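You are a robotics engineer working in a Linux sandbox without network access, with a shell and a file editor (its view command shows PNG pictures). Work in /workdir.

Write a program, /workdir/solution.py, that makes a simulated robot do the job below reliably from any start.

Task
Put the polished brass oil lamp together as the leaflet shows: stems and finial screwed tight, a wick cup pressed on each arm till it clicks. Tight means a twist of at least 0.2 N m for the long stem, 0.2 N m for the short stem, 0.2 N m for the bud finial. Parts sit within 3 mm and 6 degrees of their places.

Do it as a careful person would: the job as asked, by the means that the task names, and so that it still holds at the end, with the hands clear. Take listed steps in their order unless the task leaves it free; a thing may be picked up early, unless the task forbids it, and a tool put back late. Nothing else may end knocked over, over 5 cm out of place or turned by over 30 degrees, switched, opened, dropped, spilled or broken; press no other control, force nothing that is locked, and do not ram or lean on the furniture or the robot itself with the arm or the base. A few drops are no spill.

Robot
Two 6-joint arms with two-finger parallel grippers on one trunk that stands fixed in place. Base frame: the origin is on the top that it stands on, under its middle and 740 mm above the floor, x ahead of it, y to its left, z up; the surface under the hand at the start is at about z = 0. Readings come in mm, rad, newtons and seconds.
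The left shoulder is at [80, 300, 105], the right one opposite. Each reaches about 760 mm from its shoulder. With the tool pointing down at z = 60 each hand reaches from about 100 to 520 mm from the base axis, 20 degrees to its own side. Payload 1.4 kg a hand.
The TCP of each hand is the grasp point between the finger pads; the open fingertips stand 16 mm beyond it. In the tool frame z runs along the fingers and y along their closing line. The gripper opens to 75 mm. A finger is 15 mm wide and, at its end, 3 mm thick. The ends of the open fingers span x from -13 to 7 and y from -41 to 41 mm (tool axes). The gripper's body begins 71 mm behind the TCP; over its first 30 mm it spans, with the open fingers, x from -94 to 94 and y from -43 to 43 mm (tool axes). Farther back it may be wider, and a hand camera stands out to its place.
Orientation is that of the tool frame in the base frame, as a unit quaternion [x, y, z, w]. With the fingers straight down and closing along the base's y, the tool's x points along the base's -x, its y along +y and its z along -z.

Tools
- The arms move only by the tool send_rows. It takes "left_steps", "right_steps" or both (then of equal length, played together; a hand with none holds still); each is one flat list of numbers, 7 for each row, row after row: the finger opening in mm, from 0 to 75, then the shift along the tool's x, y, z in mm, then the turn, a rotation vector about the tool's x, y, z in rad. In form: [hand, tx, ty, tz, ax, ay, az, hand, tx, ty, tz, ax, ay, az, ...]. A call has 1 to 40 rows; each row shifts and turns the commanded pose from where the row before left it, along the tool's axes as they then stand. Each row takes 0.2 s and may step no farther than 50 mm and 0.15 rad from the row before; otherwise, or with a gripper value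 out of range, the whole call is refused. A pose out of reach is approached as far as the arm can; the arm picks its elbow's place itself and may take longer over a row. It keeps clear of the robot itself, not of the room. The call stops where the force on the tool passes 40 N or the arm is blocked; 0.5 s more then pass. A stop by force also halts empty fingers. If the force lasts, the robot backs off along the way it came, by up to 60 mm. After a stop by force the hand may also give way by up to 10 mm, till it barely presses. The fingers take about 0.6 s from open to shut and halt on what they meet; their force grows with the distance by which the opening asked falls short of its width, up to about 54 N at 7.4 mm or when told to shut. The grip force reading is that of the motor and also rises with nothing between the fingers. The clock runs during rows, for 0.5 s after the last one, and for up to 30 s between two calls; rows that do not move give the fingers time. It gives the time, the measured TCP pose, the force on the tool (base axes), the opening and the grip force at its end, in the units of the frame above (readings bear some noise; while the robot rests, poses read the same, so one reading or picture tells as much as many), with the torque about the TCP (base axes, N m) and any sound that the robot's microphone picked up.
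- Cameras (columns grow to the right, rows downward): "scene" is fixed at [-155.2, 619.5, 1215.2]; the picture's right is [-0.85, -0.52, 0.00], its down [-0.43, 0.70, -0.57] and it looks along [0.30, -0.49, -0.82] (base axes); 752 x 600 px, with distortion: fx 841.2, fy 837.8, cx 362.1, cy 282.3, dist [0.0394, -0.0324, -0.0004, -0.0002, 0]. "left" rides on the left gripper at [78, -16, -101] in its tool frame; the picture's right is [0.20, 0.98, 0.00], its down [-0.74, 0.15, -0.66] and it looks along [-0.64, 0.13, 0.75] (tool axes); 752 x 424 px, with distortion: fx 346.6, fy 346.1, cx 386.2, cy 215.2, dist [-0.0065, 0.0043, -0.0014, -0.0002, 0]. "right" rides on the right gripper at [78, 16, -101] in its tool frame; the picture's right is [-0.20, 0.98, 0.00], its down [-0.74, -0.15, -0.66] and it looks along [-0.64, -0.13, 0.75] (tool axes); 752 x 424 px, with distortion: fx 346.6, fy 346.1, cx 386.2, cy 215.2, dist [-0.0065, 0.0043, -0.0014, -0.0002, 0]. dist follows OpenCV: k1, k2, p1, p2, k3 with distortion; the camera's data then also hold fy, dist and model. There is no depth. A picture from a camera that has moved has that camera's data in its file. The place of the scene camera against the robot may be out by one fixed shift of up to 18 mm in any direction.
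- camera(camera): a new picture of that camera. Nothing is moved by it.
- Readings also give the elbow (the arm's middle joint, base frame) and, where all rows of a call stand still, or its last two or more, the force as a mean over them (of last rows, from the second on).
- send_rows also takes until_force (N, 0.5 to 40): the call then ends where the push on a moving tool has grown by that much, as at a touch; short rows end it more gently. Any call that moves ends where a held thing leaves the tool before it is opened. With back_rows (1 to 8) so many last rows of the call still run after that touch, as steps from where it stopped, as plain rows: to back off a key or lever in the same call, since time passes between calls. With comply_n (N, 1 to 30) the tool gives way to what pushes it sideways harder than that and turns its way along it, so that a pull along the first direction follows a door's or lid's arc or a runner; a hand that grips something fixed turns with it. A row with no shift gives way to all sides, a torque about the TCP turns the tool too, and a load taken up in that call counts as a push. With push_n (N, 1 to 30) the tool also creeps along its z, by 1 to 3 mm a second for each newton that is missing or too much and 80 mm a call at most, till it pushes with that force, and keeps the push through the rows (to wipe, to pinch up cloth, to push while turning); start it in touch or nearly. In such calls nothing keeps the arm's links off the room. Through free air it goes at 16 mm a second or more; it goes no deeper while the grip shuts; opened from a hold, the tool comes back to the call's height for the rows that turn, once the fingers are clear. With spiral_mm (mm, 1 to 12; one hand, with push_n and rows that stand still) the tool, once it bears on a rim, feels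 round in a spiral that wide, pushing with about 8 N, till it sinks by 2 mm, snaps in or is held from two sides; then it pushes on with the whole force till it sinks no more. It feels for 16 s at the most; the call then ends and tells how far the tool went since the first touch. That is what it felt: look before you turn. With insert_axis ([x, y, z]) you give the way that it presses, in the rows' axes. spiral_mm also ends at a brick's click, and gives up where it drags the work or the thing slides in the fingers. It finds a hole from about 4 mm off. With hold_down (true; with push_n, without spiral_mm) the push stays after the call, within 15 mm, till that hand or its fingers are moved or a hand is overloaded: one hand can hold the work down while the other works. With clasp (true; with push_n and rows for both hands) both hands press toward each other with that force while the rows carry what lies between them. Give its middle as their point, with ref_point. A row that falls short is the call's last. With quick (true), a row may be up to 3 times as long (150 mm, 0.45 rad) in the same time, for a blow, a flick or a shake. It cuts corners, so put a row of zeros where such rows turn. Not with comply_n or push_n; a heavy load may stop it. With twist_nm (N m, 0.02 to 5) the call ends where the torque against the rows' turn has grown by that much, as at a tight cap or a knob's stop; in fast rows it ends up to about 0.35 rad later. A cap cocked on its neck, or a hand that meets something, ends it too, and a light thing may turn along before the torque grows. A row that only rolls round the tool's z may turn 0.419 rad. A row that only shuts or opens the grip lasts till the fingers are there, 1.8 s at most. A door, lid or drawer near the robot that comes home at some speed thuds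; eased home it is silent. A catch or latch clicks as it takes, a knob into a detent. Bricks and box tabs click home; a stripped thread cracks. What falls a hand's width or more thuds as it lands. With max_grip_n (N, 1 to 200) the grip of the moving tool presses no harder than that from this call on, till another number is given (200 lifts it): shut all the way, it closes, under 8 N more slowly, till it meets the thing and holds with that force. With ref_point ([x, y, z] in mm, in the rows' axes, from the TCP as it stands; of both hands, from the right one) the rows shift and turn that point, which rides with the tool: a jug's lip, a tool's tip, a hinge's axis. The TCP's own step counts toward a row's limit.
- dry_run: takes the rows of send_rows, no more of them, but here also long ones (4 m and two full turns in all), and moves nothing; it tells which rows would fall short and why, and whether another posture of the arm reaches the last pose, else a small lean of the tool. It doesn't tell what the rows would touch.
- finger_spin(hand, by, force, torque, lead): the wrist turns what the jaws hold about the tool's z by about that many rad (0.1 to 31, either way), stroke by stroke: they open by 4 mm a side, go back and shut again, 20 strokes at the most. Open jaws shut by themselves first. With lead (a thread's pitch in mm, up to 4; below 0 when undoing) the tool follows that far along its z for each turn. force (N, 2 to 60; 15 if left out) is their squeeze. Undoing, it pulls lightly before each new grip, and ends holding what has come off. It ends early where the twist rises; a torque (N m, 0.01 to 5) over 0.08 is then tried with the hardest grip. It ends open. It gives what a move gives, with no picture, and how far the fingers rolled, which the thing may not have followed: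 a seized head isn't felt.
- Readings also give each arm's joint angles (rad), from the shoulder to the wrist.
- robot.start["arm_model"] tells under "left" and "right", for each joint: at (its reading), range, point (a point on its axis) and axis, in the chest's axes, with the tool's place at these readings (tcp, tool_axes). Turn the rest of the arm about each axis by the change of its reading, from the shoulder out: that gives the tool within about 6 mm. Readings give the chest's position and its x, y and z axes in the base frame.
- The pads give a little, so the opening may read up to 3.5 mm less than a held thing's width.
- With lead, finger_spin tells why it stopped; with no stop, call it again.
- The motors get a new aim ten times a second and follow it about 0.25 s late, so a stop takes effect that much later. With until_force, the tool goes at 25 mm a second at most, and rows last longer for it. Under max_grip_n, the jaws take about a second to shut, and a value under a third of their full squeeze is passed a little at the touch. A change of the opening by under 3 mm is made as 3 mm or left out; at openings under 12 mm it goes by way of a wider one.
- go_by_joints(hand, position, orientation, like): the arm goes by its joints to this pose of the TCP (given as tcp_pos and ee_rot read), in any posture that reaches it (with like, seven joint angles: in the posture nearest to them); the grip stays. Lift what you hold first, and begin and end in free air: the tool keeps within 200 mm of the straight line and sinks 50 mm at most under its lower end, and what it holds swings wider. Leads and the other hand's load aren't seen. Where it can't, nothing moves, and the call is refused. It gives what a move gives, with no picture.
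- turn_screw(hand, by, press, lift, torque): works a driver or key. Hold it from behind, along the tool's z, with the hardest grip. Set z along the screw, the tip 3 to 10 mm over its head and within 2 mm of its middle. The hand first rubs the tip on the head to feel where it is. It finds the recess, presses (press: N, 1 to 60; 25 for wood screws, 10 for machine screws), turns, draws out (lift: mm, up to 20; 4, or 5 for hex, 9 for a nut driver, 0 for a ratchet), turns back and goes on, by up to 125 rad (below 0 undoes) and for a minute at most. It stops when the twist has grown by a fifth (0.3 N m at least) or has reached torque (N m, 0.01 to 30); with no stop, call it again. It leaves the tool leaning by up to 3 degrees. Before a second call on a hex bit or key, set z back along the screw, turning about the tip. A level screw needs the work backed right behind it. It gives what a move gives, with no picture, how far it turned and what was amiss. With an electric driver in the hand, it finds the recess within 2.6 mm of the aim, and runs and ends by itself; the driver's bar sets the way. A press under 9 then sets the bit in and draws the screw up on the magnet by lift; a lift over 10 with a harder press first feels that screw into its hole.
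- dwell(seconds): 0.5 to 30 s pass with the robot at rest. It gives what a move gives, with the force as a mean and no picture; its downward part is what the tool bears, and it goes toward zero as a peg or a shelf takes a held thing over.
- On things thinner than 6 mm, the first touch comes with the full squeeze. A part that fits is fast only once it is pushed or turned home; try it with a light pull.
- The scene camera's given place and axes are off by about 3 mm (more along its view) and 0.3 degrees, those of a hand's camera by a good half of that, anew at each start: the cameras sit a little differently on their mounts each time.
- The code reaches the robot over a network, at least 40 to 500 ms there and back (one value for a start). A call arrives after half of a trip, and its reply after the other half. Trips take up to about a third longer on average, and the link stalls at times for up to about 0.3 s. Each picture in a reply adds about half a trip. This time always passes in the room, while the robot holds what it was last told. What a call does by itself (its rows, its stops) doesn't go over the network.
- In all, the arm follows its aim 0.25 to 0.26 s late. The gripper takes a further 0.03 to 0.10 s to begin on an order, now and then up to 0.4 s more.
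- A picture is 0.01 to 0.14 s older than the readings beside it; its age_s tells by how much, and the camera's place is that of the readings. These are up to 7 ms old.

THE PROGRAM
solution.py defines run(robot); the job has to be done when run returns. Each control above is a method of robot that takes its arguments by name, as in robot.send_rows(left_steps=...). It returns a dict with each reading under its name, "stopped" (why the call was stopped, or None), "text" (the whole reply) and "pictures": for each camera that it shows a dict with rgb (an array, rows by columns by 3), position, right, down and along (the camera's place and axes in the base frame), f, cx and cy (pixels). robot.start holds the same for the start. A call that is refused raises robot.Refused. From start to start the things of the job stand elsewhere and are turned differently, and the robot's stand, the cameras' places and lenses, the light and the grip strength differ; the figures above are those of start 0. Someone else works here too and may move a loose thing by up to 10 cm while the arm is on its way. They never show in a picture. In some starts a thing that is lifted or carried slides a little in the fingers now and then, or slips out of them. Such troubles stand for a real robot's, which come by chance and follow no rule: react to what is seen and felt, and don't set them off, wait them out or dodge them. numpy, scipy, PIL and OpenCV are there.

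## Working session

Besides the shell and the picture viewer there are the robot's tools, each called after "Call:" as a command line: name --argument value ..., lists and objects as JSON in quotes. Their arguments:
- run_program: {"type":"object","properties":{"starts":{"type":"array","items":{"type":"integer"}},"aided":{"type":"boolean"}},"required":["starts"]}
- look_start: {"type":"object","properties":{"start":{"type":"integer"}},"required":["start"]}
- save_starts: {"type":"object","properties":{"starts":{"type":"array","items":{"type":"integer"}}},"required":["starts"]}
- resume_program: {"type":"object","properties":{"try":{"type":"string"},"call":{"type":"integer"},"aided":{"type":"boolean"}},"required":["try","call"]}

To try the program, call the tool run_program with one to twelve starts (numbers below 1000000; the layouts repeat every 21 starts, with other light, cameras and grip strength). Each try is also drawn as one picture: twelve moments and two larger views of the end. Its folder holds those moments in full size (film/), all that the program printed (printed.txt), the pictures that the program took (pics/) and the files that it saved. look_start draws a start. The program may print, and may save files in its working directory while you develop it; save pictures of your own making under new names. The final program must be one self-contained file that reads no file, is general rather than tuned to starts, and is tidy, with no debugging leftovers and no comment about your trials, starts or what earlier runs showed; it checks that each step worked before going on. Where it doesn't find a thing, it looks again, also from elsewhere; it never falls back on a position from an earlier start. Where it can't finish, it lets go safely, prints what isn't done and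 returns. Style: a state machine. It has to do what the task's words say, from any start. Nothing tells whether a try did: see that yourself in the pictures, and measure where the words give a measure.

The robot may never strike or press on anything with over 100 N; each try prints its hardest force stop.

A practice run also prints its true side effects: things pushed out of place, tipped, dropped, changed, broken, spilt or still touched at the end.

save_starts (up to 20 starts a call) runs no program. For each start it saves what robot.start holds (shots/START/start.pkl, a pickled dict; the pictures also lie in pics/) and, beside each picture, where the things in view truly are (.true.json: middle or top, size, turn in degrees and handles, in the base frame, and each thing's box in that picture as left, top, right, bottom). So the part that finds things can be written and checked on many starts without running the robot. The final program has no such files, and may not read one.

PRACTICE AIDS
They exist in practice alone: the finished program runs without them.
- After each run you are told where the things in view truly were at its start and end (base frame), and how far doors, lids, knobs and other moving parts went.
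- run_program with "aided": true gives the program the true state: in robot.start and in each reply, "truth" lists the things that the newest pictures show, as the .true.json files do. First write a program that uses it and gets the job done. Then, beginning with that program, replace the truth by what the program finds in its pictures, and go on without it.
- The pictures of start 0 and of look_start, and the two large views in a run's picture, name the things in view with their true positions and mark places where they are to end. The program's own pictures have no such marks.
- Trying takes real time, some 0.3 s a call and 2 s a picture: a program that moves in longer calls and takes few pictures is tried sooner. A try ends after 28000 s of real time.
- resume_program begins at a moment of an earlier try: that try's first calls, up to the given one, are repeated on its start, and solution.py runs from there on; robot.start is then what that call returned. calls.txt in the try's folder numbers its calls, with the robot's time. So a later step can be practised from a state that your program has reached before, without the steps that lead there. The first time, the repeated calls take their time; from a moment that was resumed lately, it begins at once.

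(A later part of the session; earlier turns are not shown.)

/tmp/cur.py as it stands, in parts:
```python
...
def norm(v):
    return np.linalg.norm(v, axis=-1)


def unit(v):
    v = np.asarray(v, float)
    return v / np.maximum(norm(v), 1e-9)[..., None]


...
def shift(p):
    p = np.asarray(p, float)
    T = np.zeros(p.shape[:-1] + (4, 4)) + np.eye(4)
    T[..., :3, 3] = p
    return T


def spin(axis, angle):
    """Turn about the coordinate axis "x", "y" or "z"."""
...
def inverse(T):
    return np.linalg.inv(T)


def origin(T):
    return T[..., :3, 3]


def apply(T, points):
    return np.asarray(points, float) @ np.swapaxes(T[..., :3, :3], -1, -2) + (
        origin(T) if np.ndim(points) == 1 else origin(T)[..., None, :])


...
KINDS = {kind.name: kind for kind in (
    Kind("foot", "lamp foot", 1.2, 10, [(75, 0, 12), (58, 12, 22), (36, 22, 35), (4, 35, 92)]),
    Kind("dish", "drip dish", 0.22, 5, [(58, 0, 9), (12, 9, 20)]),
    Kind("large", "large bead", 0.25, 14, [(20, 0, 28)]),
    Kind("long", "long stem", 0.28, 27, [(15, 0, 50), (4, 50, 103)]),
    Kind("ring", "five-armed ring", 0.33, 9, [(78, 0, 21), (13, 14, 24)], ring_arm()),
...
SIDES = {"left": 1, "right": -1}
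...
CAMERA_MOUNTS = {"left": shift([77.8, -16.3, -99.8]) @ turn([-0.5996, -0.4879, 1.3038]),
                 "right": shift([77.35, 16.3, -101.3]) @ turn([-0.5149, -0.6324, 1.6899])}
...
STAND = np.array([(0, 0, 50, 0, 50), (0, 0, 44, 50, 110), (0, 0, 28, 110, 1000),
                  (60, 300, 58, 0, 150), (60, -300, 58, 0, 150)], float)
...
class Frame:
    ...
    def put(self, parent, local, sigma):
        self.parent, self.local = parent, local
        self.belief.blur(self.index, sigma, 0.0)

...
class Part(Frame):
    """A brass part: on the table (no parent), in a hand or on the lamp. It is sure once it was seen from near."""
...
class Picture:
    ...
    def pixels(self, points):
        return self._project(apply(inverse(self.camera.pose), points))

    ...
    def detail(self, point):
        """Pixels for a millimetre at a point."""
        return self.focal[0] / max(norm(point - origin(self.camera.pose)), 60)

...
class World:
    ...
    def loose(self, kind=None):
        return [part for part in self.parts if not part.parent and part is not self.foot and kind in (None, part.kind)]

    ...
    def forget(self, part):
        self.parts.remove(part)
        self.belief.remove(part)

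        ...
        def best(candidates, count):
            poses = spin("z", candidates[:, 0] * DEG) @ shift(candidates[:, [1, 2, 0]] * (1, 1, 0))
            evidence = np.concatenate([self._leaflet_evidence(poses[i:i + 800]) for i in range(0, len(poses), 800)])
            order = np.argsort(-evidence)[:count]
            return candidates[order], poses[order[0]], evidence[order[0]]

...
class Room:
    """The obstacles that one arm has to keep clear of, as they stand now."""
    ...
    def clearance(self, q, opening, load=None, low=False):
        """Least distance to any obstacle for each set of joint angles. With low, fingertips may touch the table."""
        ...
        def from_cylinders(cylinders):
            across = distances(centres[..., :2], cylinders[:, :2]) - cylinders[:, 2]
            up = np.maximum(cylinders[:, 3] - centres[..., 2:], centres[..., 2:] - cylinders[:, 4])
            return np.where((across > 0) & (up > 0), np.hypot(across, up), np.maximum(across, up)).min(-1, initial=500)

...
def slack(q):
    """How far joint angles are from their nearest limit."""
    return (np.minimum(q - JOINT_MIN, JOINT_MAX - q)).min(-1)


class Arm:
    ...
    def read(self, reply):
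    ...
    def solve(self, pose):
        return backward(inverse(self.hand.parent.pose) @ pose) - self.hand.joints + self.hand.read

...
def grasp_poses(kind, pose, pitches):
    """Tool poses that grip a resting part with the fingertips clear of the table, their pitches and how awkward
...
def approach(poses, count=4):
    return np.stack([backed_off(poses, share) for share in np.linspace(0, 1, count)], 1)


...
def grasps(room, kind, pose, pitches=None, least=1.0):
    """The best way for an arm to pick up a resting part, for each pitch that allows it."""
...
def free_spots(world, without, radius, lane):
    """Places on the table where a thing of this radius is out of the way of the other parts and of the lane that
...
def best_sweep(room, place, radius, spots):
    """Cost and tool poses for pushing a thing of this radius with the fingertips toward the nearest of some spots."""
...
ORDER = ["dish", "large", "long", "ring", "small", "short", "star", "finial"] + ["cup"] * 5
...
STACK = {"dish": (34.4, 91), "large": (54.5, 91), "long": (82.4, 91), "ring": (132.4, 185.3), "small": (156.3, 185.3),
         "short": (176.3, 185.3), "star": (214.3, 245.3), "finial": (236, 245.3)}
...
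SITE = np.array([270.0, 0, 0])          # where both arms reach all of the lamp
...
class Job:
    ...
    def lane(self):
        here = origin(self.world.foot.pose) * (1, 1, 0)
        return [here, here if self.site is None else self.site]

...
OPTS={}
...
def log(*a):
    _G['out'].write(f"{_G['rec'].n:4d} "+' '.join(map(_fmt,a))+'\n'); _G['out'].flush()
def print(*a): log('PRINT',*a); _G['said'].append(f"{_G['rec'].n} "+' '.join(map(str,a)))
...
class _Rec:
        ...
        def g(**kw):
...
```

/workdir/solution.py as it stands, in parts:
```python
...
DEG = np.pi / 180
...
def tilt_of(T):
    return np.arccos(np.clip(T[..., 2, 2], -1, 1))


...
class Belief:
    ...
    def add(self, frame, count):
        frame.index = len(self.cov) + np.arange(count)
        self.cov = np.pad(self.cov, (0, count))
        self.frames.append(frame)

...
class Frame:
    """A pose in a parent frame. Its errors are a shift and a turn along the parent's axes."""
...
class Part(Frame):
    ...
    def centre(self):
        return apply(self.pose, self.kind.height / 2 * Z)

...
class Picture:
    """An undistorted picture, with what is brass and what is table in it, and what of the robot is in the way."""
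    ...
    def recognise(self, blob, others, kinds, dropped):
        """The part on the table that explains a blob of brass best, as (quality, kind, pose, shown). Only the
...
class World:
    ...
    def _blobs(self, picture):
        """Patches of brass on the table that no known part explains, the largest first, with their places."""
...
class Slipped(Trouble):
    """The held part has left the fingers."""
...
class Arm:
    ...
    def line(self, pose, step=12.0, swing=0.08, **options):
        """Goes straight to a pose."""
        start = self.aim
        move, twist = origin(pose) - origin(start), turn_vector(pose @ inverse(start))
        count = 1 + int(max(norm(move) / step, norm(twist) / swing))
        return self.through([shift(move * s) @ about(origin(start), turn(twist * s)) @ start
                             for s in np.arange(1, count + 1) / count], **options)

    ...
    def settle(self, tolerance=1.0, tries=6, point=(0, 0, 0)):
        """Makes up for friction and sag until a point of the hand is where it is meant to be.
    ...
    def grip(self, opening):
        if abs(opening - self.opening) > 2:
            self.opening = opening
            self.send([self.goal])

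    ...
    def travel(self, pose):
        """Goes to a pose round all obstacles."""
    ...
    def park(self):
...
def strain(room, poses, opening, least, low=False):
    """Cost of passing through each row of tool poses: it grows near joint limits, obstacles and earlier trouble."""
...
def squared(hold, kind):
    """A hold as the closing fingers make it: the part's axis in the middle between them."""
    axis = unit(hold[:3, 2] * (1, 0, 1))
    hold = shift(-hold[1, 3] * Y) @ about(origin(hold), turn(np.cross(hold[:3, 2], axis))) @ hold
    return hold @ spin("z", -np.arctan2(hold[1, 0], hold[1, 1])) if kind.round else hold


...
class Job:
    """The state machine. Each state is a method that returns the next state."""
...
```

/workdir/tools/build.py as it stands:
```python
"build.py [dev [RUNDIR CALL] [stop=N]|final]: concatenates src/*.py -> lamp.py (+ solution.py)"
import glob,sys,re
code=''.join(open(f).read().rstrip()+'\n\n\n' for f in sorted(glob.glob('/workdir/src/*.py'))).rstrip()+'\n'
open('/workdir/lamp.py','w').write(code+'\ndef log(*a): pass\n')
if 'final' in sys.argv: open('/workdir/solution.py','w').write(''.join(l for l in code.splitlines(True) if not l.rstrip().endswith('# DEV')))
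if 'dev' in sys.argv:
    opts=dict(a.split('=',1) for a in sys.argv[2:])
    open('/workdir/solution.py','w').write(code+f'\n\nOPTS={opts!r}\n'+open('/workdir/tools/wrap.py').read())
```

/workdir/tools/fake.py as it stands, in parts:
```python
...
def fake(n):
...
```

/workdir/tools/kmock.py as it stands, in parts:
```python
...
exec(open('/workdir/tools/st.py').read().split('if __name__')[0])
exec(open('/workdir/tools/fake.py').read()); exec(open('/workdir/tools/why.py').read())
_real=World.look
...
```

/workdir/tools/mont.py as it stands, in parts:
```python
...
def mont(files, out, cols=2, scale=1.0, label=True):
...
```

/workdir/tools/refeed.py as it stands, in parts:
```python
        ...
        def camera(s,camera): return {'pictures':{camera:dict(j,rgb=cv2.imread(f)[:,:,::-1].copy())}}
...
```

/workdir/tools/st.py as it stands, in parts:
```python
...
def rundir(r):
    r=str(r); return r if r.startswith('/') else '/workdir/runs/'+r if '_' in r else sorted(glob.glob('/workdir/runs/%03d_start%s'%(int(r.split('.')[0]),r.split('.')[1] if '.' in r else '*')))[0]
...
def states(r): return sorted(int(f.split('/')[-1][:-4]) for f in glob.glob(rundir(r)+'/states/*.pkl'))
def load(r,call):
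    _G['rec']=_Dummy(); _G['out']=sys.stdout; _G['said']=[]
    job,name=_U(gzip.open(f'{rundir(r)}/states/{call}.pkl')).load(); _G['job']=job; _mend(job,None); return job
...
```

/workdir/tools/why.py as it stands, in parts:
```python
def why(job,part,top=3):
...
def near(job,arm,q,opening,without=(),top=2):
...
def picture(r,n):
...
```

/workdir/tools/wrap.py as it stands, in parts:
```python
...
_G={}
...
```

View /workdir/my/m1.png

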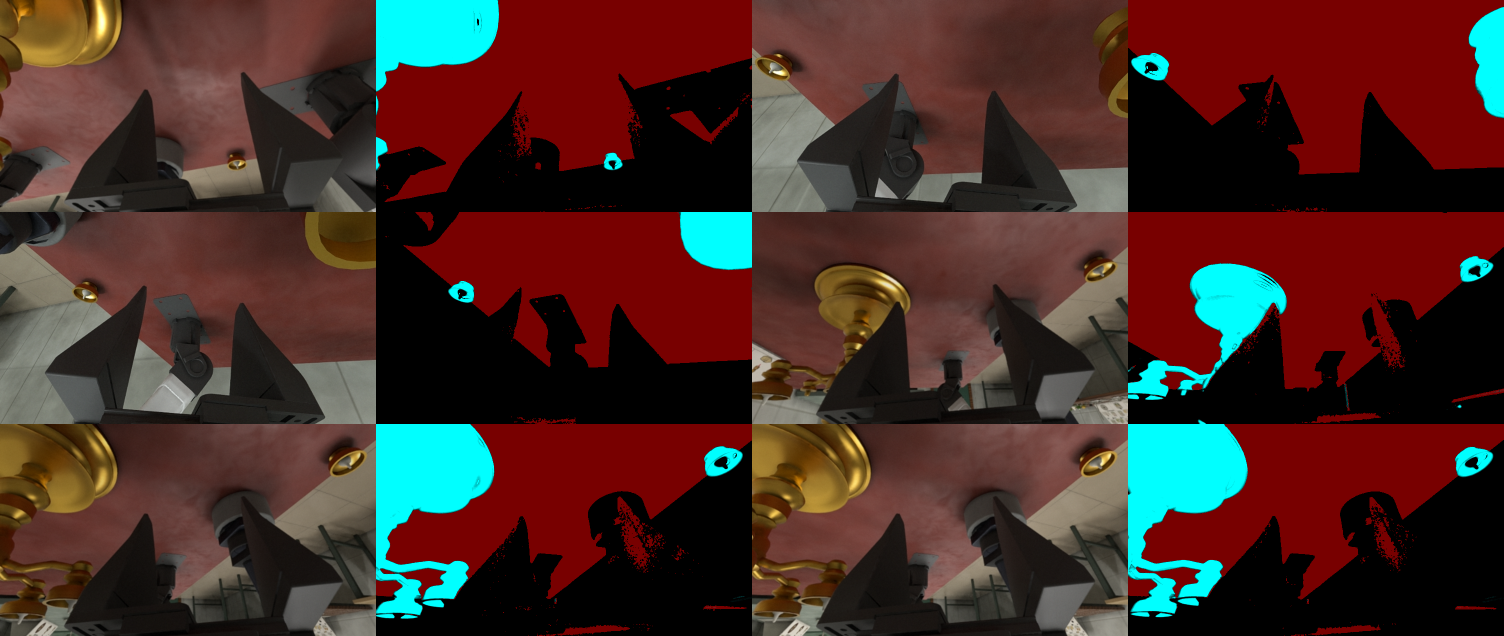

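```bash
cd /workdir && cat > tools/cover.py <<'E'
"where a fallen part can be gripped (G), only swept (s) or neither (#)"
exec(open('/workdir/tools/fake.py').read()); exec(open('/workdir/tools/why.py').read())
def bare(n=10,upto=8):
    job=fake(n); W=job.world
    for p in W.loose(): W.forget(p)
    W.foot.put(None,shift(SITE),[1]*6)
    for k in ORDER[:upto]:
        p=Part(W.belief,KINDS[k],np.eye(4),[1]*6); p.put(W.foot,shift(STACK[k][0]*Z),[1]*6); p.sure=True; W.parts.append(p)
    job.todo=job.todo[upto:]; return job
def cover(job,kind,rest,xs,ys,yaw=0):
    W=job.world; kind=KINDS[kind]; r=kind.rests[rest]; spots=free_spots(W,[],kind.size/2,job.lane())[0]
    for x in xs:
        s=''
        for y in ys:
            c=np.array([x,y,0.]); P=spin('z',yaw)@spin('y',r.tilt); P=shift((c-P[:3,2]*kind.height/2)*(1,1,0)+r.height*Z)@P
            if norm(c)<50+kind.radius or norm(c-SITE)<68+kind.radius or abs(x-60)<36+kind.radius and abs(abs(y)-300)<100+kind.radius: s+=' '; continue
            rooms=[Room(a,alone=True) for a in job.arms]
            s+='.' if any(grasps(m,kind,P,None,-2.5) for m in rooms) else 's' if any(np.isfinite(best_sweep(m,c,kind.size/2,spots)[0]) for m in rooms) else '#'
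        print('%4d'%x,s,flush=True)
E
tools/py <<'E'
exec(open('tools/cover.py').read())
job=bare(); print(job.world.table_corners.min(0),job.world.table_corners.max(0))
cover(job,'cup',0,range(400,-81,-20),range(0,561,20))
E
```

```text
[ -80. -530.] [700. 710.]
 400 .............................
 380 .............................
 360 ##...........................
 340    ..........................
 320     .........................
 300      ........................
 280      ........................
 260      ........................
 240      ........................
 220     .........................
 200    ..........................
 180 #............................
 160 .............................
 140 ...............####..........
 120 ...........#########.........
 100 ..........           #.......
  80 .........#           #.......
  60   .......#           #.......
  40    .....##           #.......
  20     .....#           #.......
   0     #....#############.......
 -20     #...#############........
 -40    ##.....##########.........
 -60   ###.#.#.#########..........
 -80 #######..#.#########.........
```

```bash
cd /workdir; tools/py <<'E'
import json
for r,a,b in(('39.52',1000,1215),('39.62',880,1110)):
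    d=rundir(r); fs=sorted(glob.glob(d+'/pics/*.json'),key=lambda f:int(f.split('/')[-1].split('_')[0])); last=None; s=''
    for f in fs:
        n,c=f.split('/')[-1][:-5].split('_')
        if not a<=int(n)<=b: continue
        if c=='scene': s+=f' | {n} scene'; continue
        j=json.load(open(f)); T=shift(j['position']); T[:3,:3]=np.c_[j['right'],j['down'],j['along']]; T=T@inverse(CAMERA_MOUNTS[c]); p=origin(T)
        if p[2]<75 and (last is None or norm(p-last)>45): s+=f' | {n}{c[0]} {p.round().astype(int)} z{(T[:3,2]*10).round().astype(int)}'; last=p
    print(r,s)
E
```

```text
39.52  | 1000r [422 -97  60] z[ 2  7 -7] | 1036l [ 261 -204   72] z[ 6 -4 -7] | 1084r [ 250 -319   63] z[ 2 -7 -7] | 1089r [ 250 -336   21] z[ 2 -7 -7] | 1094r [ 250 -325   64] z[ 2 -7 -7] | 1100r [ 353 -378   63] z[ 7 -1 -7] | 1105r [ 369 -379   20] z[ 7 -1 -7] | 1111r [ 356 -377   66] z[ 7 -1 -7] | 1144r [ 179 -534   62] z[-4 -6 -7] | 1161r [ 208 -488   74] z[ 5  5 -7] | 1170r [ 220 -488   21] z[ -1  -1 -10] | 1203 scene | 1209r [ 459 -118   52] z[  1   1 -10] | 1212l [445 111  58] z[  2  -1 -10] | 1215l [364 158  63] z[  2  -1 -10]
39.62  | 892l [134  70  62] z[-3 -6 -7] | 897l [127  56  19] z[-3 -6 -7] | 938r [110  94  69] z[-5  5 -7] | 943r [ 98 106  26] z[-5  5 -7] | 960l [  99 -117   65] z[-3 -6 -7] | 1005l [330 297  63] z[  2   1 -10] | 1010l [336 297  18] z[  2   1 -10] | 1016l [282 255  60] z[  2   1 -10] | 1074l [ 178 -261   63] z[-5 -5 -7]
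```

```bash
cd /workdir && tools/py <<'E'
exec(open('tools/cover.py').read())
job=bare(); W=job.world; k=KINDS['cup']
for c in ((31,177),(60,177),(-66,-142),(120,300),(120,230),(365,0),(177,0)):
    p=Part(W.belief,k,shift([*c,0]),[1]*6); print(c); why(job,p,2)
ims=[]
for r,ns in (('37.10',None),('37.20',None),('37.6',None),('37.0',None)):
    L=pickle.load(open(rundir(r)+'/log.pkl','rb')); best=[]
    for nm,kw,d in L:
        if nm=='camera' and kw['camera']!='scene' and d['n']>100:
            j=d['pictures'][kw['camera']]
            for s in (1,-1):
                v=np.array([60,s*240,10])-j['position']
                if unit(v)@j['along']>.8: best.append((norm(v),d['n']))
    n=min(best)[1]; job,pic=picture(r,n); im=pic.rgb[:,:,::-1].astype(np.uint8).copy()
    for h in job.world.hands.values():
        for T,col in ((h.parent.pose,(0,255,0)),(shift([60,300*SIDES[h.side],0]),(255,255,0))):
            for z in (0,20):
                P=apply(T,[(-36,-100,z),(36,-100,z),(36,100,z),(-36,100,z)])
                if apply(inverse(pic.camera.pose),P)[:,2].min()>20: cv2.polylines(im,[pic.pixels(P).round().astype(np.int32)],True,col)
    ims.append(im)
mont(ims,'my/m1.png',2)
E
```

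```text
(31, 177)
left poses 336 reachable 109 best slack 0.35
   gap -12.0 slack 0.29 pitch -15 awk 0.0 z [ -1.   3. -10.]
   gap -12.3 slack 0.08 pitch 5 awk 0.0 z [ -1.  -0. -10.]
right poses 336 reachable 108 best slack 0.59
   gap -10.0 slack 0.43 pitch 52 awk 0.0 z [-2.  8. -6.]
   gap -10.0 slack 0.43 pitch 55 awk 0.0 z [-2.  8. -6.]
(60, 177)
left poses 336 reachable 128 best slack 0.40
   gap -9.9 slack 0.28 pitch -15 awk 0.0 z [ -1.   3. -10.]
   gap -10.7 slack 0.21 pitch -25 awk 0.0 z [-1.  4. -9.]
right poses 336 reachable 111 best slack 0.64
   gap -6.2 slack 0.49 pitch 45 awk 0.0 z [-2.  7. -7.]
   gap -6.4 slack 0.50 pitch 49 awk 0.0 z [-2.  7. -7.]
(-66, -142)
left poses 336 reachable 96 best slack 0.42
   gap -7.3 slack 0.16 pitch -45 awk 0.0 z [-7. -2. -7.]
   gap -12.2 slack 0.04 pitch 55 awk 0.0 z [-0. -8. -6.]
right poses 336 reachable 45 best slack 0.46
   gap -1.7 slack 0.33 pitch 52 awk 0.0 z [-8.  0. -6.]
   gap -1.7 slack 0.29 pitch 49 awk 0.0 z [-8.  0. -7.]
(120, 300)
left poses 336 reachable 127 best slack 0.21
   gap -15.2 slack 0.12 pitch -45 awk 0.0 z [-6. -4. -7.]
   gap -16.5 slack 0.20 pitch -5 awk 0.0 z [ -1.  -0. -10.]
right poses 336 reachable 33 best slack 0.66
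   gap -14.0 slack 0.31 pitch 52 awk 0.0 z [-6.  6. -6.]
   gap -14.3 slack 0.42 pitch 55 awk 0.0 z [-6.  6. -6.]
(120, 230)
left poses 336 reachable 147 best slack 0.31
   gap -4.5 slack 0.25 pitch -15 awk 0.0 z [ -3.   0. -10.]
   gap -5.3 slack 0.22 pitch -25 awk 0.0 z [-4.  0. -9.]
right poses 336 reachable 65 best slack 0.71
   gap -6.8 slack 0.32 pitch 45 awk 0.0 z [-6.  4. -7.]
   gap -7.0 slack 0.37 pitch 49 awk 0.0 z [-7.  4. -7.]
(365, 0)
left poses 336 reachable 141 best slack 1.02
   gap -6.7 slack 0.23 pitch -45 awk 0.0 z [-2. -7. -7.]
   gap -6.7 slack 0.44 pitch -45 awk 0.0 z [-4. -6. -7.]
right poses 336 reachable 141 best slack 1.02
   gap -6.7 slack 0.44 pitch -45 awk 0.0 z [-4.  6. -7.]
   gap -6.7 slack 0.23 pitch -45 awk 0.0 z [-2.  7. -7.]
(177, 0)
left poses 336 reachable 174 best slack 0.81
   gap -3.7 slack 0.49 pitch 49 awk 0.0 z [ 7. -4. -7.]
   gap -4.4 slack 0.46 pitch 52 awk 0.0 z [ 7. -4. -6.]
right poses 336 reachable 174 best slack 0.81
   gap -3.7 slack 0.49 pitch 49 awk 0.0 z [ 7.  4. -7.]
   gap -4.4 slack 0.46 pitch 52 awk 0.0 z [ 7.  4. -6.]
```

View /workdir/my/m1.png

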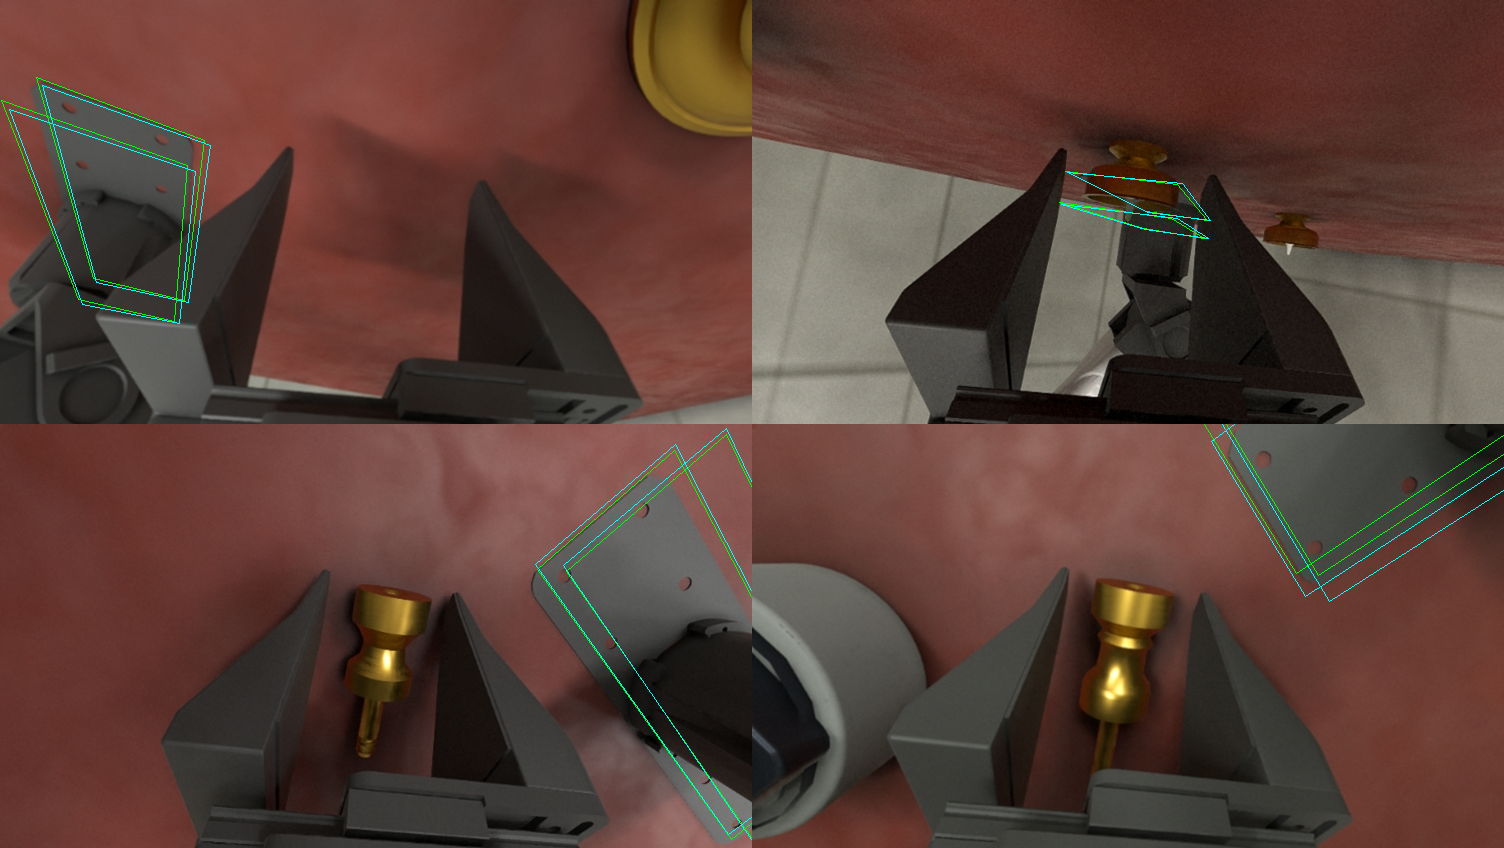

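```bash
cd /workdir && tools/e <<'E'
sub('c','''                  (60, 300, 58, 0, 150), (60, -300, 58, 0, 150)], float)
BASE_PLATES = np.array([(60, y, 50, 0, 66) for y in (-368, -232, 232, 368)], float)
''','''                  (60, 300, 58, 60, 150), (60, -300, 58, 60, 150)], float)
PLINTH = np.array([36.0, 100, 66])                      # a corner of the box under each pedestal
''')
sub('f','''        table, stand = centres[..., 2].copy(), (from_cylinders(np.vstack([STAND, BASE_PLATES])) - 8 + radii) / 2
''','''        plinths = [norm(np.maximum(0, np.abs(centres - (x, y, 0)) - PLINTH)) for x, y in STAND[3:, :2]]
        table, stand = centres[..., 2].copy(), (np.min([from_cylinders(STAND), *plinths], 0) - 8 + radii) / 2
''')
sub('b','[(75, 0, 12), (58, 12, 22), (36, 22, 35), (4, 35, 92)]','[(75, 0, 7), (66, 7, 14), (56, 14, 22), (36, 22, 35), (4, 35, 92)]')
sub('d','''        zoom = 48 / half
''','''        zoom, stretch = 48 / half, 1 + norm((middle - self.middle) / self.focal) ** 2
''')
sub('d','''                    if not 0.6 < kind.size * self.detail(place) / (half - 8) < 3.5 - 1.5 * (not rest.lying):''',
'''                    if not 0.6 / stretch < kind.size * self.detail(place) / (half - 8) < 3.5 - 1.5 * (not rest.lying):''')
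E
tools/py <<'E'
exec(open('tools/cover.py').read())
job=bare(); W=job.world; k=KINDS['cup']
for c in ((31,177),(60,180),(-66,-142),(116,300),(116,230),(360,0),(180,0)):
    p=Part(W.belief,k,shift([*c,0]),[1]*6); print(c); why(job,p,1)
    poses,pitches,awk=grasp_poses(k,p.pose,None)
    if c[1]==0:
        arm=job.arms[0]; q=arm.solve(approach(poses)); ok=np.flatnonzero(slack(q).min(1)>.04); g=Room(arm,alone=True).clearance(q[ok].reshape(-1,6),46,None,True).reshape(len(ok),-1); i=g.min(1).argmax(); print(g[i],near(job,arm,q[ok[i],g[i].argmin()],46))
cover(job,'cup',0,range(180,-81,-20),range(0,481,20))
cover(job,'cup',1,range(420,-81,-30),range(-480,481,30),1.0)
E
```

```text
(31, 177)
left poses 336 reachable 109 best slack 0.35
   gap -4.9 slack 0.34 pitch -5 awk 0.0 z [ -0.   1. -10.]
right poses 336 reachable 108 best slack 0.59
   gap -2.9 slack 0.49 pitch 49 awk 0.0 z [-4.  7. -7.]
(60, 180)
left poses 336 reachable 129 best slack 0.39
   gap -5.5 slack 0.21 pitch -25 awk 0.0 z [-1.  4. -9.]
right poses 336 reachable 101 best slack 0.64
   gap -1.5 slack 0.49 pitch 45 awk 0.0 z [-2.  7. -7.]
(-66, -142)
left poses 336 reachable 96 best slack 0.42
   gap -7.3 slack 0.16 pitch -45 awk 0.0 z [-7. -2. -7.]
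right poses 336 reachable 45 best slack 0.46
   gap 0.4 slack 0.29 pitch 49 awk 0.0 z [-8.  0. -7.]
(116, 300)
left poses 336 reachable 123 best slack 0.20
   gap -11.5 slack 0.15 pitch -45 awk 0.0 z [-4. -6. -7.]
right poses 336 reachable 33 best slack 0.66
   gap -12.3 slack 0.44 pitch 55 awk 0.0 z [-6.  6. -6.]
(116, 230)
left poses 336 reachable 148 best slack 0.30
   gap -3.1 slack 0.22 pitch -25 awk 0.0 z [-4.  0. -9.]
right poses 336 reachable 65 best slack 0.71
   gap -4.4 slack 0.39 pitch 49 awk 0.0 z [-7.  4. -7.]
(360, 0)
left poses 336 reachable 142 best slack 1.01
   gap -4.3 slack 0.06 pitch -45 awk 0.0 z [-5. -5. -7.]
right poses 336 reachable 142 best slack 1.01
   gap -4.3 slack 0.06 pitch -45 awk 0.0 z [-5.  5. -7.]
[-4.3  5.2  6.  15. ] foot -4 ball17 [-5. 25. 13.] at [333.   9.   8.] | foot -2 ball17 [-5. 25. 13.] at [333.   9.   8.]
(180, 0)
left poses 336 reachable 174 best slack 0.81
   gap -3.0 slack 0.47 pitch 52 awk 0.0 z [ 7. -4. -6.]
right poses 336 reachable 174 best slack 0.81
   gap -3.0 slack 0.47 pitch 52 awk 0.0 z [ 7.  4. -6.]
[-2.7 -2.9 -3.  -2.5] stand0 2 ball58 [  85.  -16. -110.] at [36. 64. 50.] | ring 7 ball41 [-82.  30. -66.] at [179.  35. 154.]
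 180 #........................
 160 .........................
 140 ...............#.........
 120 .............#######.....
 100 ..........           ....
  80 ..........           ....
  60   ........           #...
  40    ......#           ....
  20     .....#           ....
   0     #....############....
 -20     #.....##########.....
 -40    ##.....#########......
 -60   ###...#.#########......
 -80 ####.##.....#######......
 420 .................................
 390 .................................
 360 .................................
 330 ..............     ..............
 300 ..............     ..............
 270 ..............     ..............
 240 ..............     ..............
 210 ..............     ..............
 180 .................................
 150 .................................
 120 ...####................#####.....
  90 ...       ............#       ...
  60 ...       .....   .....       ...
  30 ...       ....     ..##       ...
   0 ...#######....     #s#########...
 -30 ....#######...     ##########....
 -60 ...######.....#   #.#########....
```

```bash
cd /workdir && tools/e <<'E'
sub('h','''        """The best grasp, if there is one, and whether the part is to be fitted with it."""
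        world, kind = self.world, part.kind
        for least in (1.0, -2.5):
''','''        """The best grasp, if there is one, and whether the part is to be fitted with it.
        The more trouble there has been, the less room is asked for."""
        world, kind = self.world, part.kind
        for least in (1.0, -2.5, -5.0)[:(self.failures[self.stage] + 5) // 3]:
''')
sub('h','''            if found or not self.failures[self.stage]:
''','''            if found:
''')
E
cat >> tools/wrap.py <<'E'
# practice harness: spots=1 leaves cups at hard places
_fit2=Job.fit
def fit(self):
    arm,part=self.arm,self.part; foot=origin(self.world.foot.pose)*(1,1,0)
    if OPTS.get('spots') and part.kind.name=='cup' and self.stage not in _G.setdefault('left',set()):
        _G['left'].add(self.stage); rng=np.random.default_rng(int(abs(part.centre[0])*1e4)); arm.other.park()
        for k in range(40):
            s=rng.choice([1,-1]); to=np.array([(31,177*s,0),(-50,142*s,0),(120,230*s,0),(60,177*s,0),foot+94*X,foot-94*X][rng.integers(6)],float)
            T=approach(shift(to+6*Z)@spin('z',np.arange(72)*5*DEG)@inverse(squared(part.local,part.kind))); c=strain(Room(arm,alone=True),T,46,-3.5,True)
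            if np.isfinite(c.min()):
                T=T[c.argmin()]; arm.travel(T[-1]); arm.settle(2); arm.line(T[0],step=6); log('LET FALL cup',to); arm.load=None; arm.grip(46); arm.line(T[-1]); arm.grip(0); arm.load=part; raise Slipped(f'harness {to[:2]}')
    return _fit2(self)
Job.fit=fit
E
tools/py <<'E'
import json
d=rundir('39.52'); job=load('37.10',states('37.10')[-3]); W=job.world
for n in ('1243_right','1285_left','1322_left','1445_right','1447_right','1629_right'):
    j=json.load(open(f'{d}/pics/{n}.json')); T=shift(j['position']); T[:3,:3]=Rotation.from_matrix(np.c_[j['right'],j['down'],j['along']]).as_matrix()
    cam=Frame(W.belief,None,T,[1]*6); pic=Picture(dict(j,rgb=cv2.imread(f'{d}/pics/{n}.png')[:,:,::-1].copy()),cam,[])
    for blob,place in W._blobs(pic):
        if place[0]<0:
            q,k,pose,shown=pic.recognise(blob,pic.cover([]),[KINDS['cup']],{KINDS['cup']})
            print(n,place,blob.sum(),round(q,2),k and (origin(pose),round(tilt_of(pose)/DEG)),round(shown,2),round(pic.detail(place),2))
E
python tools/build.py dev spots=1 steps=120 calls=3000
```

```text
1243_right [ -70.6 -142.2   10. ] 784 0.99 (array([ -65.9, -142.4,   -1.3]), 1) 1.0 0.9
1285_left [-119.7 -175.2   10. ] 2923 0.92 (array([-109.8, -180.9,   21.3]), 90) 1.0 0.9
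1322_left [-128.2 -187.2   10. ] 1617 0.91 (array([-119.3, -191.2,   21.5]), 89) 1.0 0.87
1445_right [ -68.7 -140.2   10. ] 2399 1.04 (array([ -63.2, -141.7,   -0.6]), 1) 1.0 0.97
1447_right [ -71. -140.   10.] 3299 1.02 (array([ -63.1, -140.5,    0.7]), 1) 1.0 1.07
1629_right [ -70.9 -139.8   10. ] 3212 1.03 (array([ -63.4, -139.9,    0.3]), 1) 1.0 1.07
```

Call:
run_program --starts '[52,62,42,54,55,60]' --aided true

```text
start 52: the program ran to its end; ended at 5346 s after 2593 calls; force stops 0; side effects: none; picture: runs/040_start52/film.png
truly, at the start (base frame, mm): lamp foot middle [436.0, 39.0, 46.0], turned 96.0 degrees; wide drip dish middle [265.0, 383.0, 10.0], turned 92.0 degrees; large bead middle [455.0, 177.0, 14.0], turned -31.0 degrees; five-armed ring middle [447.0, -211.0, 12.0], turned -16.0 degrees; small bead middle [414.0, 259.0, 10.0], turned 132.0 degrees; small star dish middle [467.0, 348.0, 11.0], turned 107.0 degrees; long stem middle [249.0, 110.0, 14.0], turned -155.0 degrees; short stem middle [348.0, 179.0, 13.0], turned 176.0 degrees; wick cup middle [428.0, -79.0, 11.0], turned 4.0 degrees; wick cup middle [222.0, 40.0, 11.0], turned -176.0 degrees; wick cup middle [238.0, -124.0, 11.0], turned 129.0 degrees; wick cup middle [229.0, -41.0, 11.0], turned -75.0 degrees; wick cup middle [254.0, -343.0, 11.0], turned 145.0 degrees; leaflet middle [676.0, 103.0, 133.0], turned -86.0 degrees
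truly, at the end (base frame, mm): lamp foot middle [280.0, -14.0, 46.0], turned 7.0 degrees; wide drip dish middle [281.0, -15.0, 44.0], turned -31.0 degrees; large bead middle [280.0, -14.0, 68.0], turned -78.0 degrees; five-armed ring middle [279.0, -20.0, 144.0], turned -19.0 degrees; small bead middle [280.0, -14.0, 166.0], turned 86.0 degrees; small star dish middle [280.0, -14.0, 225.0], turned 53.0 degrees; long stem middle [280.0, -14.0, 133.0], turned 102.0 degrees; short stem middle [280.0, -14.0, 210.0], turned -138.0 degrees; bud finial middle [280.0, -14.0, 263.0], turned -133.0 degrees; wick cup middle [261.0, 51.0, 157.0], turned 67.0 degrees; wick cup middle [258.0, -78.0, 157.0], turned -75.0 degrees; wick cup middle [213.0, -13.0, 157.0], turned 143.0 degrees
88 put_down: the wick cup slipped out of the fingers
110 put_down: the wick cup slipped out of the fingers
905 fit: harness [ -50. -142.]
978 fit: row 5 (row 5: the arm would meet the robot's body; short by 6.0 mm and 0.0 rad)
1050 pick: the wick cup is not where it was seen
1097 fit: row 1 (row 1: the arm can't take that pose from this posture; short by 0.0 mm and 0.052 rad)
1187 choose: row 26 (row 26: the arm can't take that pose from this posture; short by 6.0 mm and 0.035 rad)
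1914 choose: row 13 (row 13: the arm can't take that pose from this posture; short by 21.0 mm and 0.087 rad)
2591 choose: a part is nowhere to be seen
2591 Not done: wick cup, wick cup
left 2 calls 2593 cpu 273 wall 4209

start 62: the program ran to its end; ended at 1651 s after 960 calls; force stops 0; side effects: lp cup0 is still touched; picture: runs/040_start62/film.png
truly, at the start (base frame, mm): lamp foot middle [394.0, 117.0, 46.0], turned 26.0 degrees; wide drip dish middle [395.0, 438.0, 10.0], turned -132.0 degrees; large bead middle [703.0, 197.0, 14.0], turned 157.0 degrees; five-armed ring middle [289.0, -120.0, 12.0], turned -133.0 degrees; small bead middle [614.0, 398.0, 10.0], turned -104.0 degrees; small star dish middle [661.0, 306.0, 11.0], turned 125.0 degrees; long stem middle [497.0, 280.0, 14.0], turned 66.0 degrees; short stem middle [493.0, -7.0, 13.0], turned -137.0 degrees; wick cup middle [86.0, -136.0, 11.0], turned -40.0 degrees; wick cup middle [90.0, 117.0, 11.0], turned -134.0 degrees; wick cup middle [343.0, 296.0, 11.0], turned 167.0 degrees; wick cup middle [120.0, 49.0, 11.0], turned -30.0 degrees; wick cup middle [163.0, -276.0, 11.0], turned 0.0 degrees; leaflet middle [654.0, -98.0, 133.0], turned -136.0 degrees
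truly, at the end (base frame, mm): lamp foot middle [270.0, 8.0, 46.0], turned 24.0 degrees; wide drip dish middle [270.0, 8.0, 44.0], turned 147.0 degrees; large bead middle [270.0, 9.0, 68.0], turned 101.0 degrees; five-armed ring middle [269.0, 14.0, 144.0], turned -165.0 degrees; small bead middle [270.0, 8.0, 166.0], turned 170.0 degrees; small star dish middle [269.0, 8.0, 225.0], turned 123.0 degrees; long stem middle [270.0, 8.0, 133.0], turned 122.0 degrees; short stem middle [270.0, 8.0, 210.0], turned 94.0 degrees; bud finial middle [270.0, 8.0, 263.0], turned -104.0 degrees; wick cup middle [61.0, -168.0, 32.0], turned -35.0 degrees; wick cup middle [246.0, -56.0, 157.0], turned 165.0 degrees; wick cup middle [343.0, 296.0, 11.0], turned 167.0 degrees; wick cup middle [127.0, -227.0, 11.0], turned -67.0 degrees; wick cup middle [163.0, -276.0, 11.0], turned 0.0 degrees
017 rad)
949 recover: row 1 (row 1: the arm would meet the robot's body; short by 7.0 mm and 0.017 rad)
950 recover: row 1 (row 1: the arm would meet the robot's body; short by 7.0 mm and 0.017 rad)
951 recover: row 1 (row 1: the arm would meet the robot's body; short by 8.0 mm and 0.017 rad)
952 recover: row 1 (row 1: the arm would meet the robot's body; short by 7.0 mm and 0.017 rad)
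953 recover: row 1 (row 1: the arm would meet the robot's body; short by 7.0 mm and 0.017 rad)
954 recover: row 1 (row 1: the arm would meet the robot's body; short by 7.0 mm and 0.017 rad)
955 recover: row 1 (row 1: the arm would meet the robot's body; short by 7.0 mm and 0.017 rad)
956 recover: row 1 (row 1: the arm would meet the robot's body; short by 7.0 mm and 0.017 rad)
957 recover: row 1 (row 1: the arm would meet the robot's body; short by 7.0 mm and 0.017 rad)
958 recover: row 1 (row 1: the arm would meet the robot's body; short by 7.0 mm and 0.017 rad)
959 recover: row 1 (row 1: the arm would meet the robot's body; short by 7.0 mm and 0.017 rad)
959 Not done: wick cup, wick cup, wick cup, wick cup
960 finish: row 1 (row 1: the arm would meet the robot's body; short by 7.0 mm and 0.017 rad)
left 4 calls 960 cpu 69 wall 2066

start 42: the program ran to its end; ended at 3388 s after 2056 calls; force stops 0; side effects: none; picture: runs/040_start42/film.png
truly, at the start (base frame, mm): lamp foot middle [322.0, 39.0, 46.0], turned -5.0 degrees; wide drip dish middle [280.0, 282.0, 10.0], turned -4.0 degrees; large bead middle [391.0, 246.0, 14.0], turned 72.0 degrees; five-armed ring middle [468.0, -250.0, 12.0], turned -15.0 degrees; small bead middle [521.0, 40.0, 10.0], turned 86.0 degrees; small star dish middle [494.0, 138.0, 11.0], turned 105.0 degrees; long stem middle [86.0, 106.0, 14.0], turned -46.0 degrees; short stem middle [291.0, -87.0, 13.0], turned -163.0 degrees; bud finial middle [456.0, -431.0, 13.0], turned -61.0 degrees; wick cup middle [321.0, -250.0, 11.0], turned 125.0 degrees; wick cup middle [146.0, -51.0, 11.0], turned 23.0 degrees; wick cup middle [225.0, -223.0, 11.0], turned -63.0 degrees; wick cup middle [366.0, -472.0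, 11.0], turned 112.0 degrees; wick cup middle [299.0, -389.0, 11.0], turned 164.0 degrees; leaflet middle [689.0, -51.0, 133.0], turned -88.0 degrees
truly, at the end (base frame, mm): lamp foot middle [274.0, 42.0, 46.0], turned -24.0 degrees; wide drip dish middle [275.0, 42.0, 44.0], turned -103.0 degrees; large bead middle [274.0, 43.0, 68.0], turned 16.0 degrees; five-armed ring middle [271.0, 37.0, 144.0], turned -29.0 degrees; small bead middle [274.0, 43.0, 166.0], turned 73.0 degrees; small star dish middle [274.0, 43.0, 225.0], turned 118.0 degrees; long stem middle [274.0, 42.0, 133.0], turned 133.0 degrees; short stem middle [274.0, 42.0, 210.0], turned 86.0 degrees; bud finial middle [274.0, 42.0, 263.0], turned -119.0 degrees; wick cup middle [320.0, -8.0, 157.0], turned 121.0 degrees; wick cup middle [267.0, 110.0, 157.0], turned -75.0 degrees; wick cup middle [208.0, 56.0, 157.0], turned -178.0 degrees; wick cup middle [241.0, -17.0, 157.0], turned -178.0 degrees
880 fit: harness [181.1  39.5]
951 fit: harness [ -50. -142.]
1011 fit: row 3 (row 3: the arm would meet the robot's body; short by 5.0 mm and 0.0 rad)
1106 the wick cup cannot be gripped where it lies
1136 fit: harness [ 120. -230.]
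1175 pick: row 2 (row 2: the arm would meet the robot's body; short by 9.0 mm and 0.0 rad)
1420 the wick cup cannot be gripped where it lies
1477 fit: harness [-50. 142.]
2054 choose: a part is nowhere to be seen
2054 Not done: wick cup
left 1 calls 2056 cpu 181 wall 3320

start 54: the program ran to its end; ended at 1753 s after 1173 calls; force stops 0; side effects: lp cup1 is still touched; picture: runs/040_start54/film.png
truly, at the start (base frame, mm): lamp foot middle [269.0, 137.0, 46.0], turned 85.0 degrees; wide drip dish middle [382.0, 306.0, 10.0], turned -108.0 degrees; large bead middle [263.0, 4.0, 14.0], turned 4.0 degrees; five-armed ring middle [424.0, -289.0, 12.0], turned 167.0 degrees; small bead middle [334.0, -44.0, 10.0], turned 14.0 degrees; small star dish middle [550.0, 308.0, 11.0], turned -69.0 degrees; long stem middle [250.0, 445.0, 14.0], turned -178.0 degrees; short stem middle [417.0, -39.0, 13.0], turned -29.0 degrees; bud finial middle [270.0, -84.0, 13.0], turned 68.0 degrees; wick cup middle [445.0, -147.0, 11.0], turned -174.0 degrees; wick cup middle [292.0, -297.0, 11.0], turned -3.0 degrees; wick cup middle [200.0, -333.0, 11.0], turned 164.0 degrees; wick cup middle [411.0, 121.0, 11.0], turned 3.0 degrees; wick cup middle [117.0, -51.0, 11.0], turned 156.0 degrees; leaflet middle [682.0, -39.0, 133.0], turned -86.0 degrees
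truly, at the end (base frame, mm): lamp foot middle [258.0, 7.0, 46.0], turned 151.0 degrees; wide drip dish middle [259.0, 7.0, 44.0], turned -158.0 degrees; five-armed ring middle [252.0, 6.0, 144.0], turned -79.0 degrees; small star dish middle [258.0, 7.0, 225.0], turned -151.0 degrees; bud finial middle [258.0, 7.0, 263.0], turned -82.0 degrees; wick cup middle [63.0, -171.0, 27.0], turned -65.0 degrees; wick cup middle [200.0, -333.0, 11.0], turned 164.0 degrees
 and 0.017 rad)
1162 recover: row 1 (row 1: the arm would meet the robot's body; short by 8.0 mm and 0.017 rad)
1163 recover: row 1 (row 1: the arm would meet the robot's body; short by 8.0 mm and 0.017 rad)
1164 recover: row 1 (row 1: the arm would meet the robot's body; short by 7.0 mm and 0.017 rad)
1165 recover: row 1 (row 1: the arm would meet the robot's body; short by 8.0 mm and 0.017 rad)
1166 recover: row 1 (row 1: the arm would meet the robot's body; short by 8.0 mm and 0.017 rad)
1167 recover: row 1 (row 1: the arm would meet the robot's body; short by 8.0 mm and 0.017 rad)
1168 recover: row 1 (row 1: the arm would meet the robot's body; short by 8.0 mm and 0.017 rad)
1169 recover: row 1 (row 1: the arm would meet the robot's body; short by 8.0 mm and 0.017 rad)
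1170 recover: row 1 (row 1: the arm would meet the robot's body; short by 8.0 mm and 0.017 rad)
1171 recover: row 1 (row 1: the arm would meet the robot's body; short by 8.0 mm and 0.017 rad)
1172 recover: row 1 (row 1: the arm would meet the robot's body; short by 8.0 mm and 0.017 rad)
1172 Not done: wick cup, wick cup
1173 finish: row 1 (row 1: the arm would meet the robot's body; short by 8.0 mm and 0.017 rad)
left 2 calls 1173 cpu 97 wall 2198

start 55: the program ran to its end; ended at 3252 s after 1759 calls; force stops 0; side effects: none; picture: runs/040_start55/film.png
truly, at the start (base frame, mm): lamp foot middle [372.0, 107.0, 46.0], turned 179.0 degrees; wide drip dish middle [249.0, 444.0, 10.0], turned 103.0 degrees; large bead middle [548.0, 346.0, 14.0], turned 87.0 degrees; five-armed ring middle [459.0, -197.0, 12.0], turned -102.0 degrees; small bead middle [224.0, 236.0, 10.0], turned 105.0 degrees; small star dish middle [465.0, 505.0, 11.0], turned -34.0 degrees; long stem middle [516.0, 160.0, 14.0], turned -3.0 degrees; short stem middle [473.0, 351.0, 13.0], turned -142.0 degrees; bud finial middle [552.0, 1.0, 13.0], turned -66.0 degrees; wick cup middle [405.0, 265.0, 11.0], turned 110.0 degrees; wick cup middle [206.0, 158.0, 11.0], turned 79.0 degrees; wick cup middle [453.0, -394.0, 11.0], turned 78.0 degrees; wick cup middle [174.0, -246.0, 11.0], turned -173.0 degrees; leaflet middle [697.0, 109.0, 133.0], turned -90.0 degrees
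truly, at the end (base frame, mm): lamp foot middle [280.0, 7.0, 46.0], turned 172.0 degrees; wide drip dish middle [280.0, 7.0, 44.0], turned -31.0 degrees; large bead middle [280.0, 8.0, 68.0], turned 31.0 degrees; five-armed ring middle [274.0, 8.0, 144.0], turned -94.0 degrees; small bead middle [280.0, 7.0, 166.0], turned 50.0 degrees; small star dish middle [279.0, 8.0, 225.0], turned -94.0 degrees; long stem middle [280.0, 7.0, 133.0], turned -94.0 degrees; short stem middle [280.0, 7.0, 210.0], turned 123.0 degrees; bud finial middle [280.0, 7.0, 263.0], turned 148.0 degrees; wick cup middle [212.0, 13.0, 157.0], turned 141.0 degrees; wick cup middle [-45.0, 144.0, 11.0], turned 14.0 degrees; wick cup middle [254.0, -55.0, 157.0], turned -30.0 degrees; wick cup middle [332.0, -36.0, 157.0], turned -173.0 degrees; wick cup middle [264.0, 74.0, 157.0], turned -114.0 degrees
155 pick: the long stem is not where it was seen
884 fit: harness [-50. 142.]
957 fit: row 4 (row 4: the arm would meet the robot's body; short by 6.0 mm and 0.0 rad)
1027 fit: row 4 (row 4: the arm would meet the robot's body; short by 6.0 mm and 0.0 rad)
1106 fit: row 4 (row 4: the arm would meet the robot's body; short by 6.0 mm and 0.0 rad)
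1757 choose: a part is nowhere to be seen
1757 Not done: wick cup
left 1 calls 1759 cpu 152 wall 3242

start 60: the program ran to its end; ended at 2784 s after 1741 calls; force stops 0; side effects: none; picture: runs/040_start60/film.png
truly, at the start (base frame, mm): lamp foot middle [389.0, 169.0, 46.0], turned 140.0 degrees; wide drip dish middle [165.0, 478.0, 10.0], turned -27.0 degrees; large bead middle [418.0, 313.0, 14.0], turned -8.0 degrees; five-armed ring middle [452.0, -46.0, 12.0], turned -93.0 degrees; small bead middle [343.0, 429.0, 10.0], turned -106.0 degrees; small star dish middle [538.0, 583.0, 11.0], turned 41.0 degrees; long stem middle [278.0, 355.0, 14.0], turned -10.0 degrees; short stem middle [300.0, 547.0, 13.0], turned 5.0 degrees; bud finial middle [297.0, -233.0, 13.0], turned -60.0 degrees; wick cup middle [165.0, 12.0, 11.0], turned -14.0 degrees; wick cup middle [297.0, 4.0, 11.0], turned -49.0 degrees; wick cup middle [133.0, -95.0, 11.0], turned 142.0 degrees; wick cup middle [224.0, 179.0, 11.0], turned 136.0 degrees; wick cup middle [451.0, -220.0, 11.0], turned 131.0 degrees; leaflet middle [648.0, 170.0, 133.0], turned -91.0 degrees
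truly, at the end (base frame, mm): lamp foot middle [271.0, 1.0, 46.0], turned 110.0 degrees; wide drip dish middle [270.0, 1.0, 44.0], turned -69.0 degrees; large bead middle [270.0, 1.0, 68.0], turned -122.0 degrees; five-armed ring middle [264.0, 1.0, 144.0], turned -102.0 degrees; small bead middle [271.0, 1.0, 166.0], turned 128.0 degrees; small star dish middle [271.0, 1.0, 225.0], turned -31.0 degrees; long stem middle [271.0, 1.0, 133.0], turned 126.0 degrees; short stem middle [271.0, 1.0, 210.0], turned 99.0 degrees; bud finial middle [271.0, 1.0, 263.0], turned -121.0 degrees; wick cup middle [237.0, -59.0, 157.0], turned -34.0 degrees; wick cup middle [204.0, 14.0, 157.0], turned -73.0 degrees; wick cup middle [-50.0, 140.0, 33.0], turned -36.0 degrees; wick cup middle [316.0, -50.0, 157.0], turned -146.0 degrees
900 fit: harness [120. 230.]
991 fit: harness [-50. 142.]
1000 pick: row 2 (row 2: the arm would meet the robot's body; short by 5.0 mm and 0.0 rad)
1017 pick: row 1 (row 1: the arm would meet the robot's body; short by 5.0 mm and 0.0 rad)
1129 fit: harness [-50. 142.]
1738 choose: a part is nowhere to be seen
1738 Not done: wick cup, wick cup
left 2 calls 1741 cpu 140 wall 2858
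```

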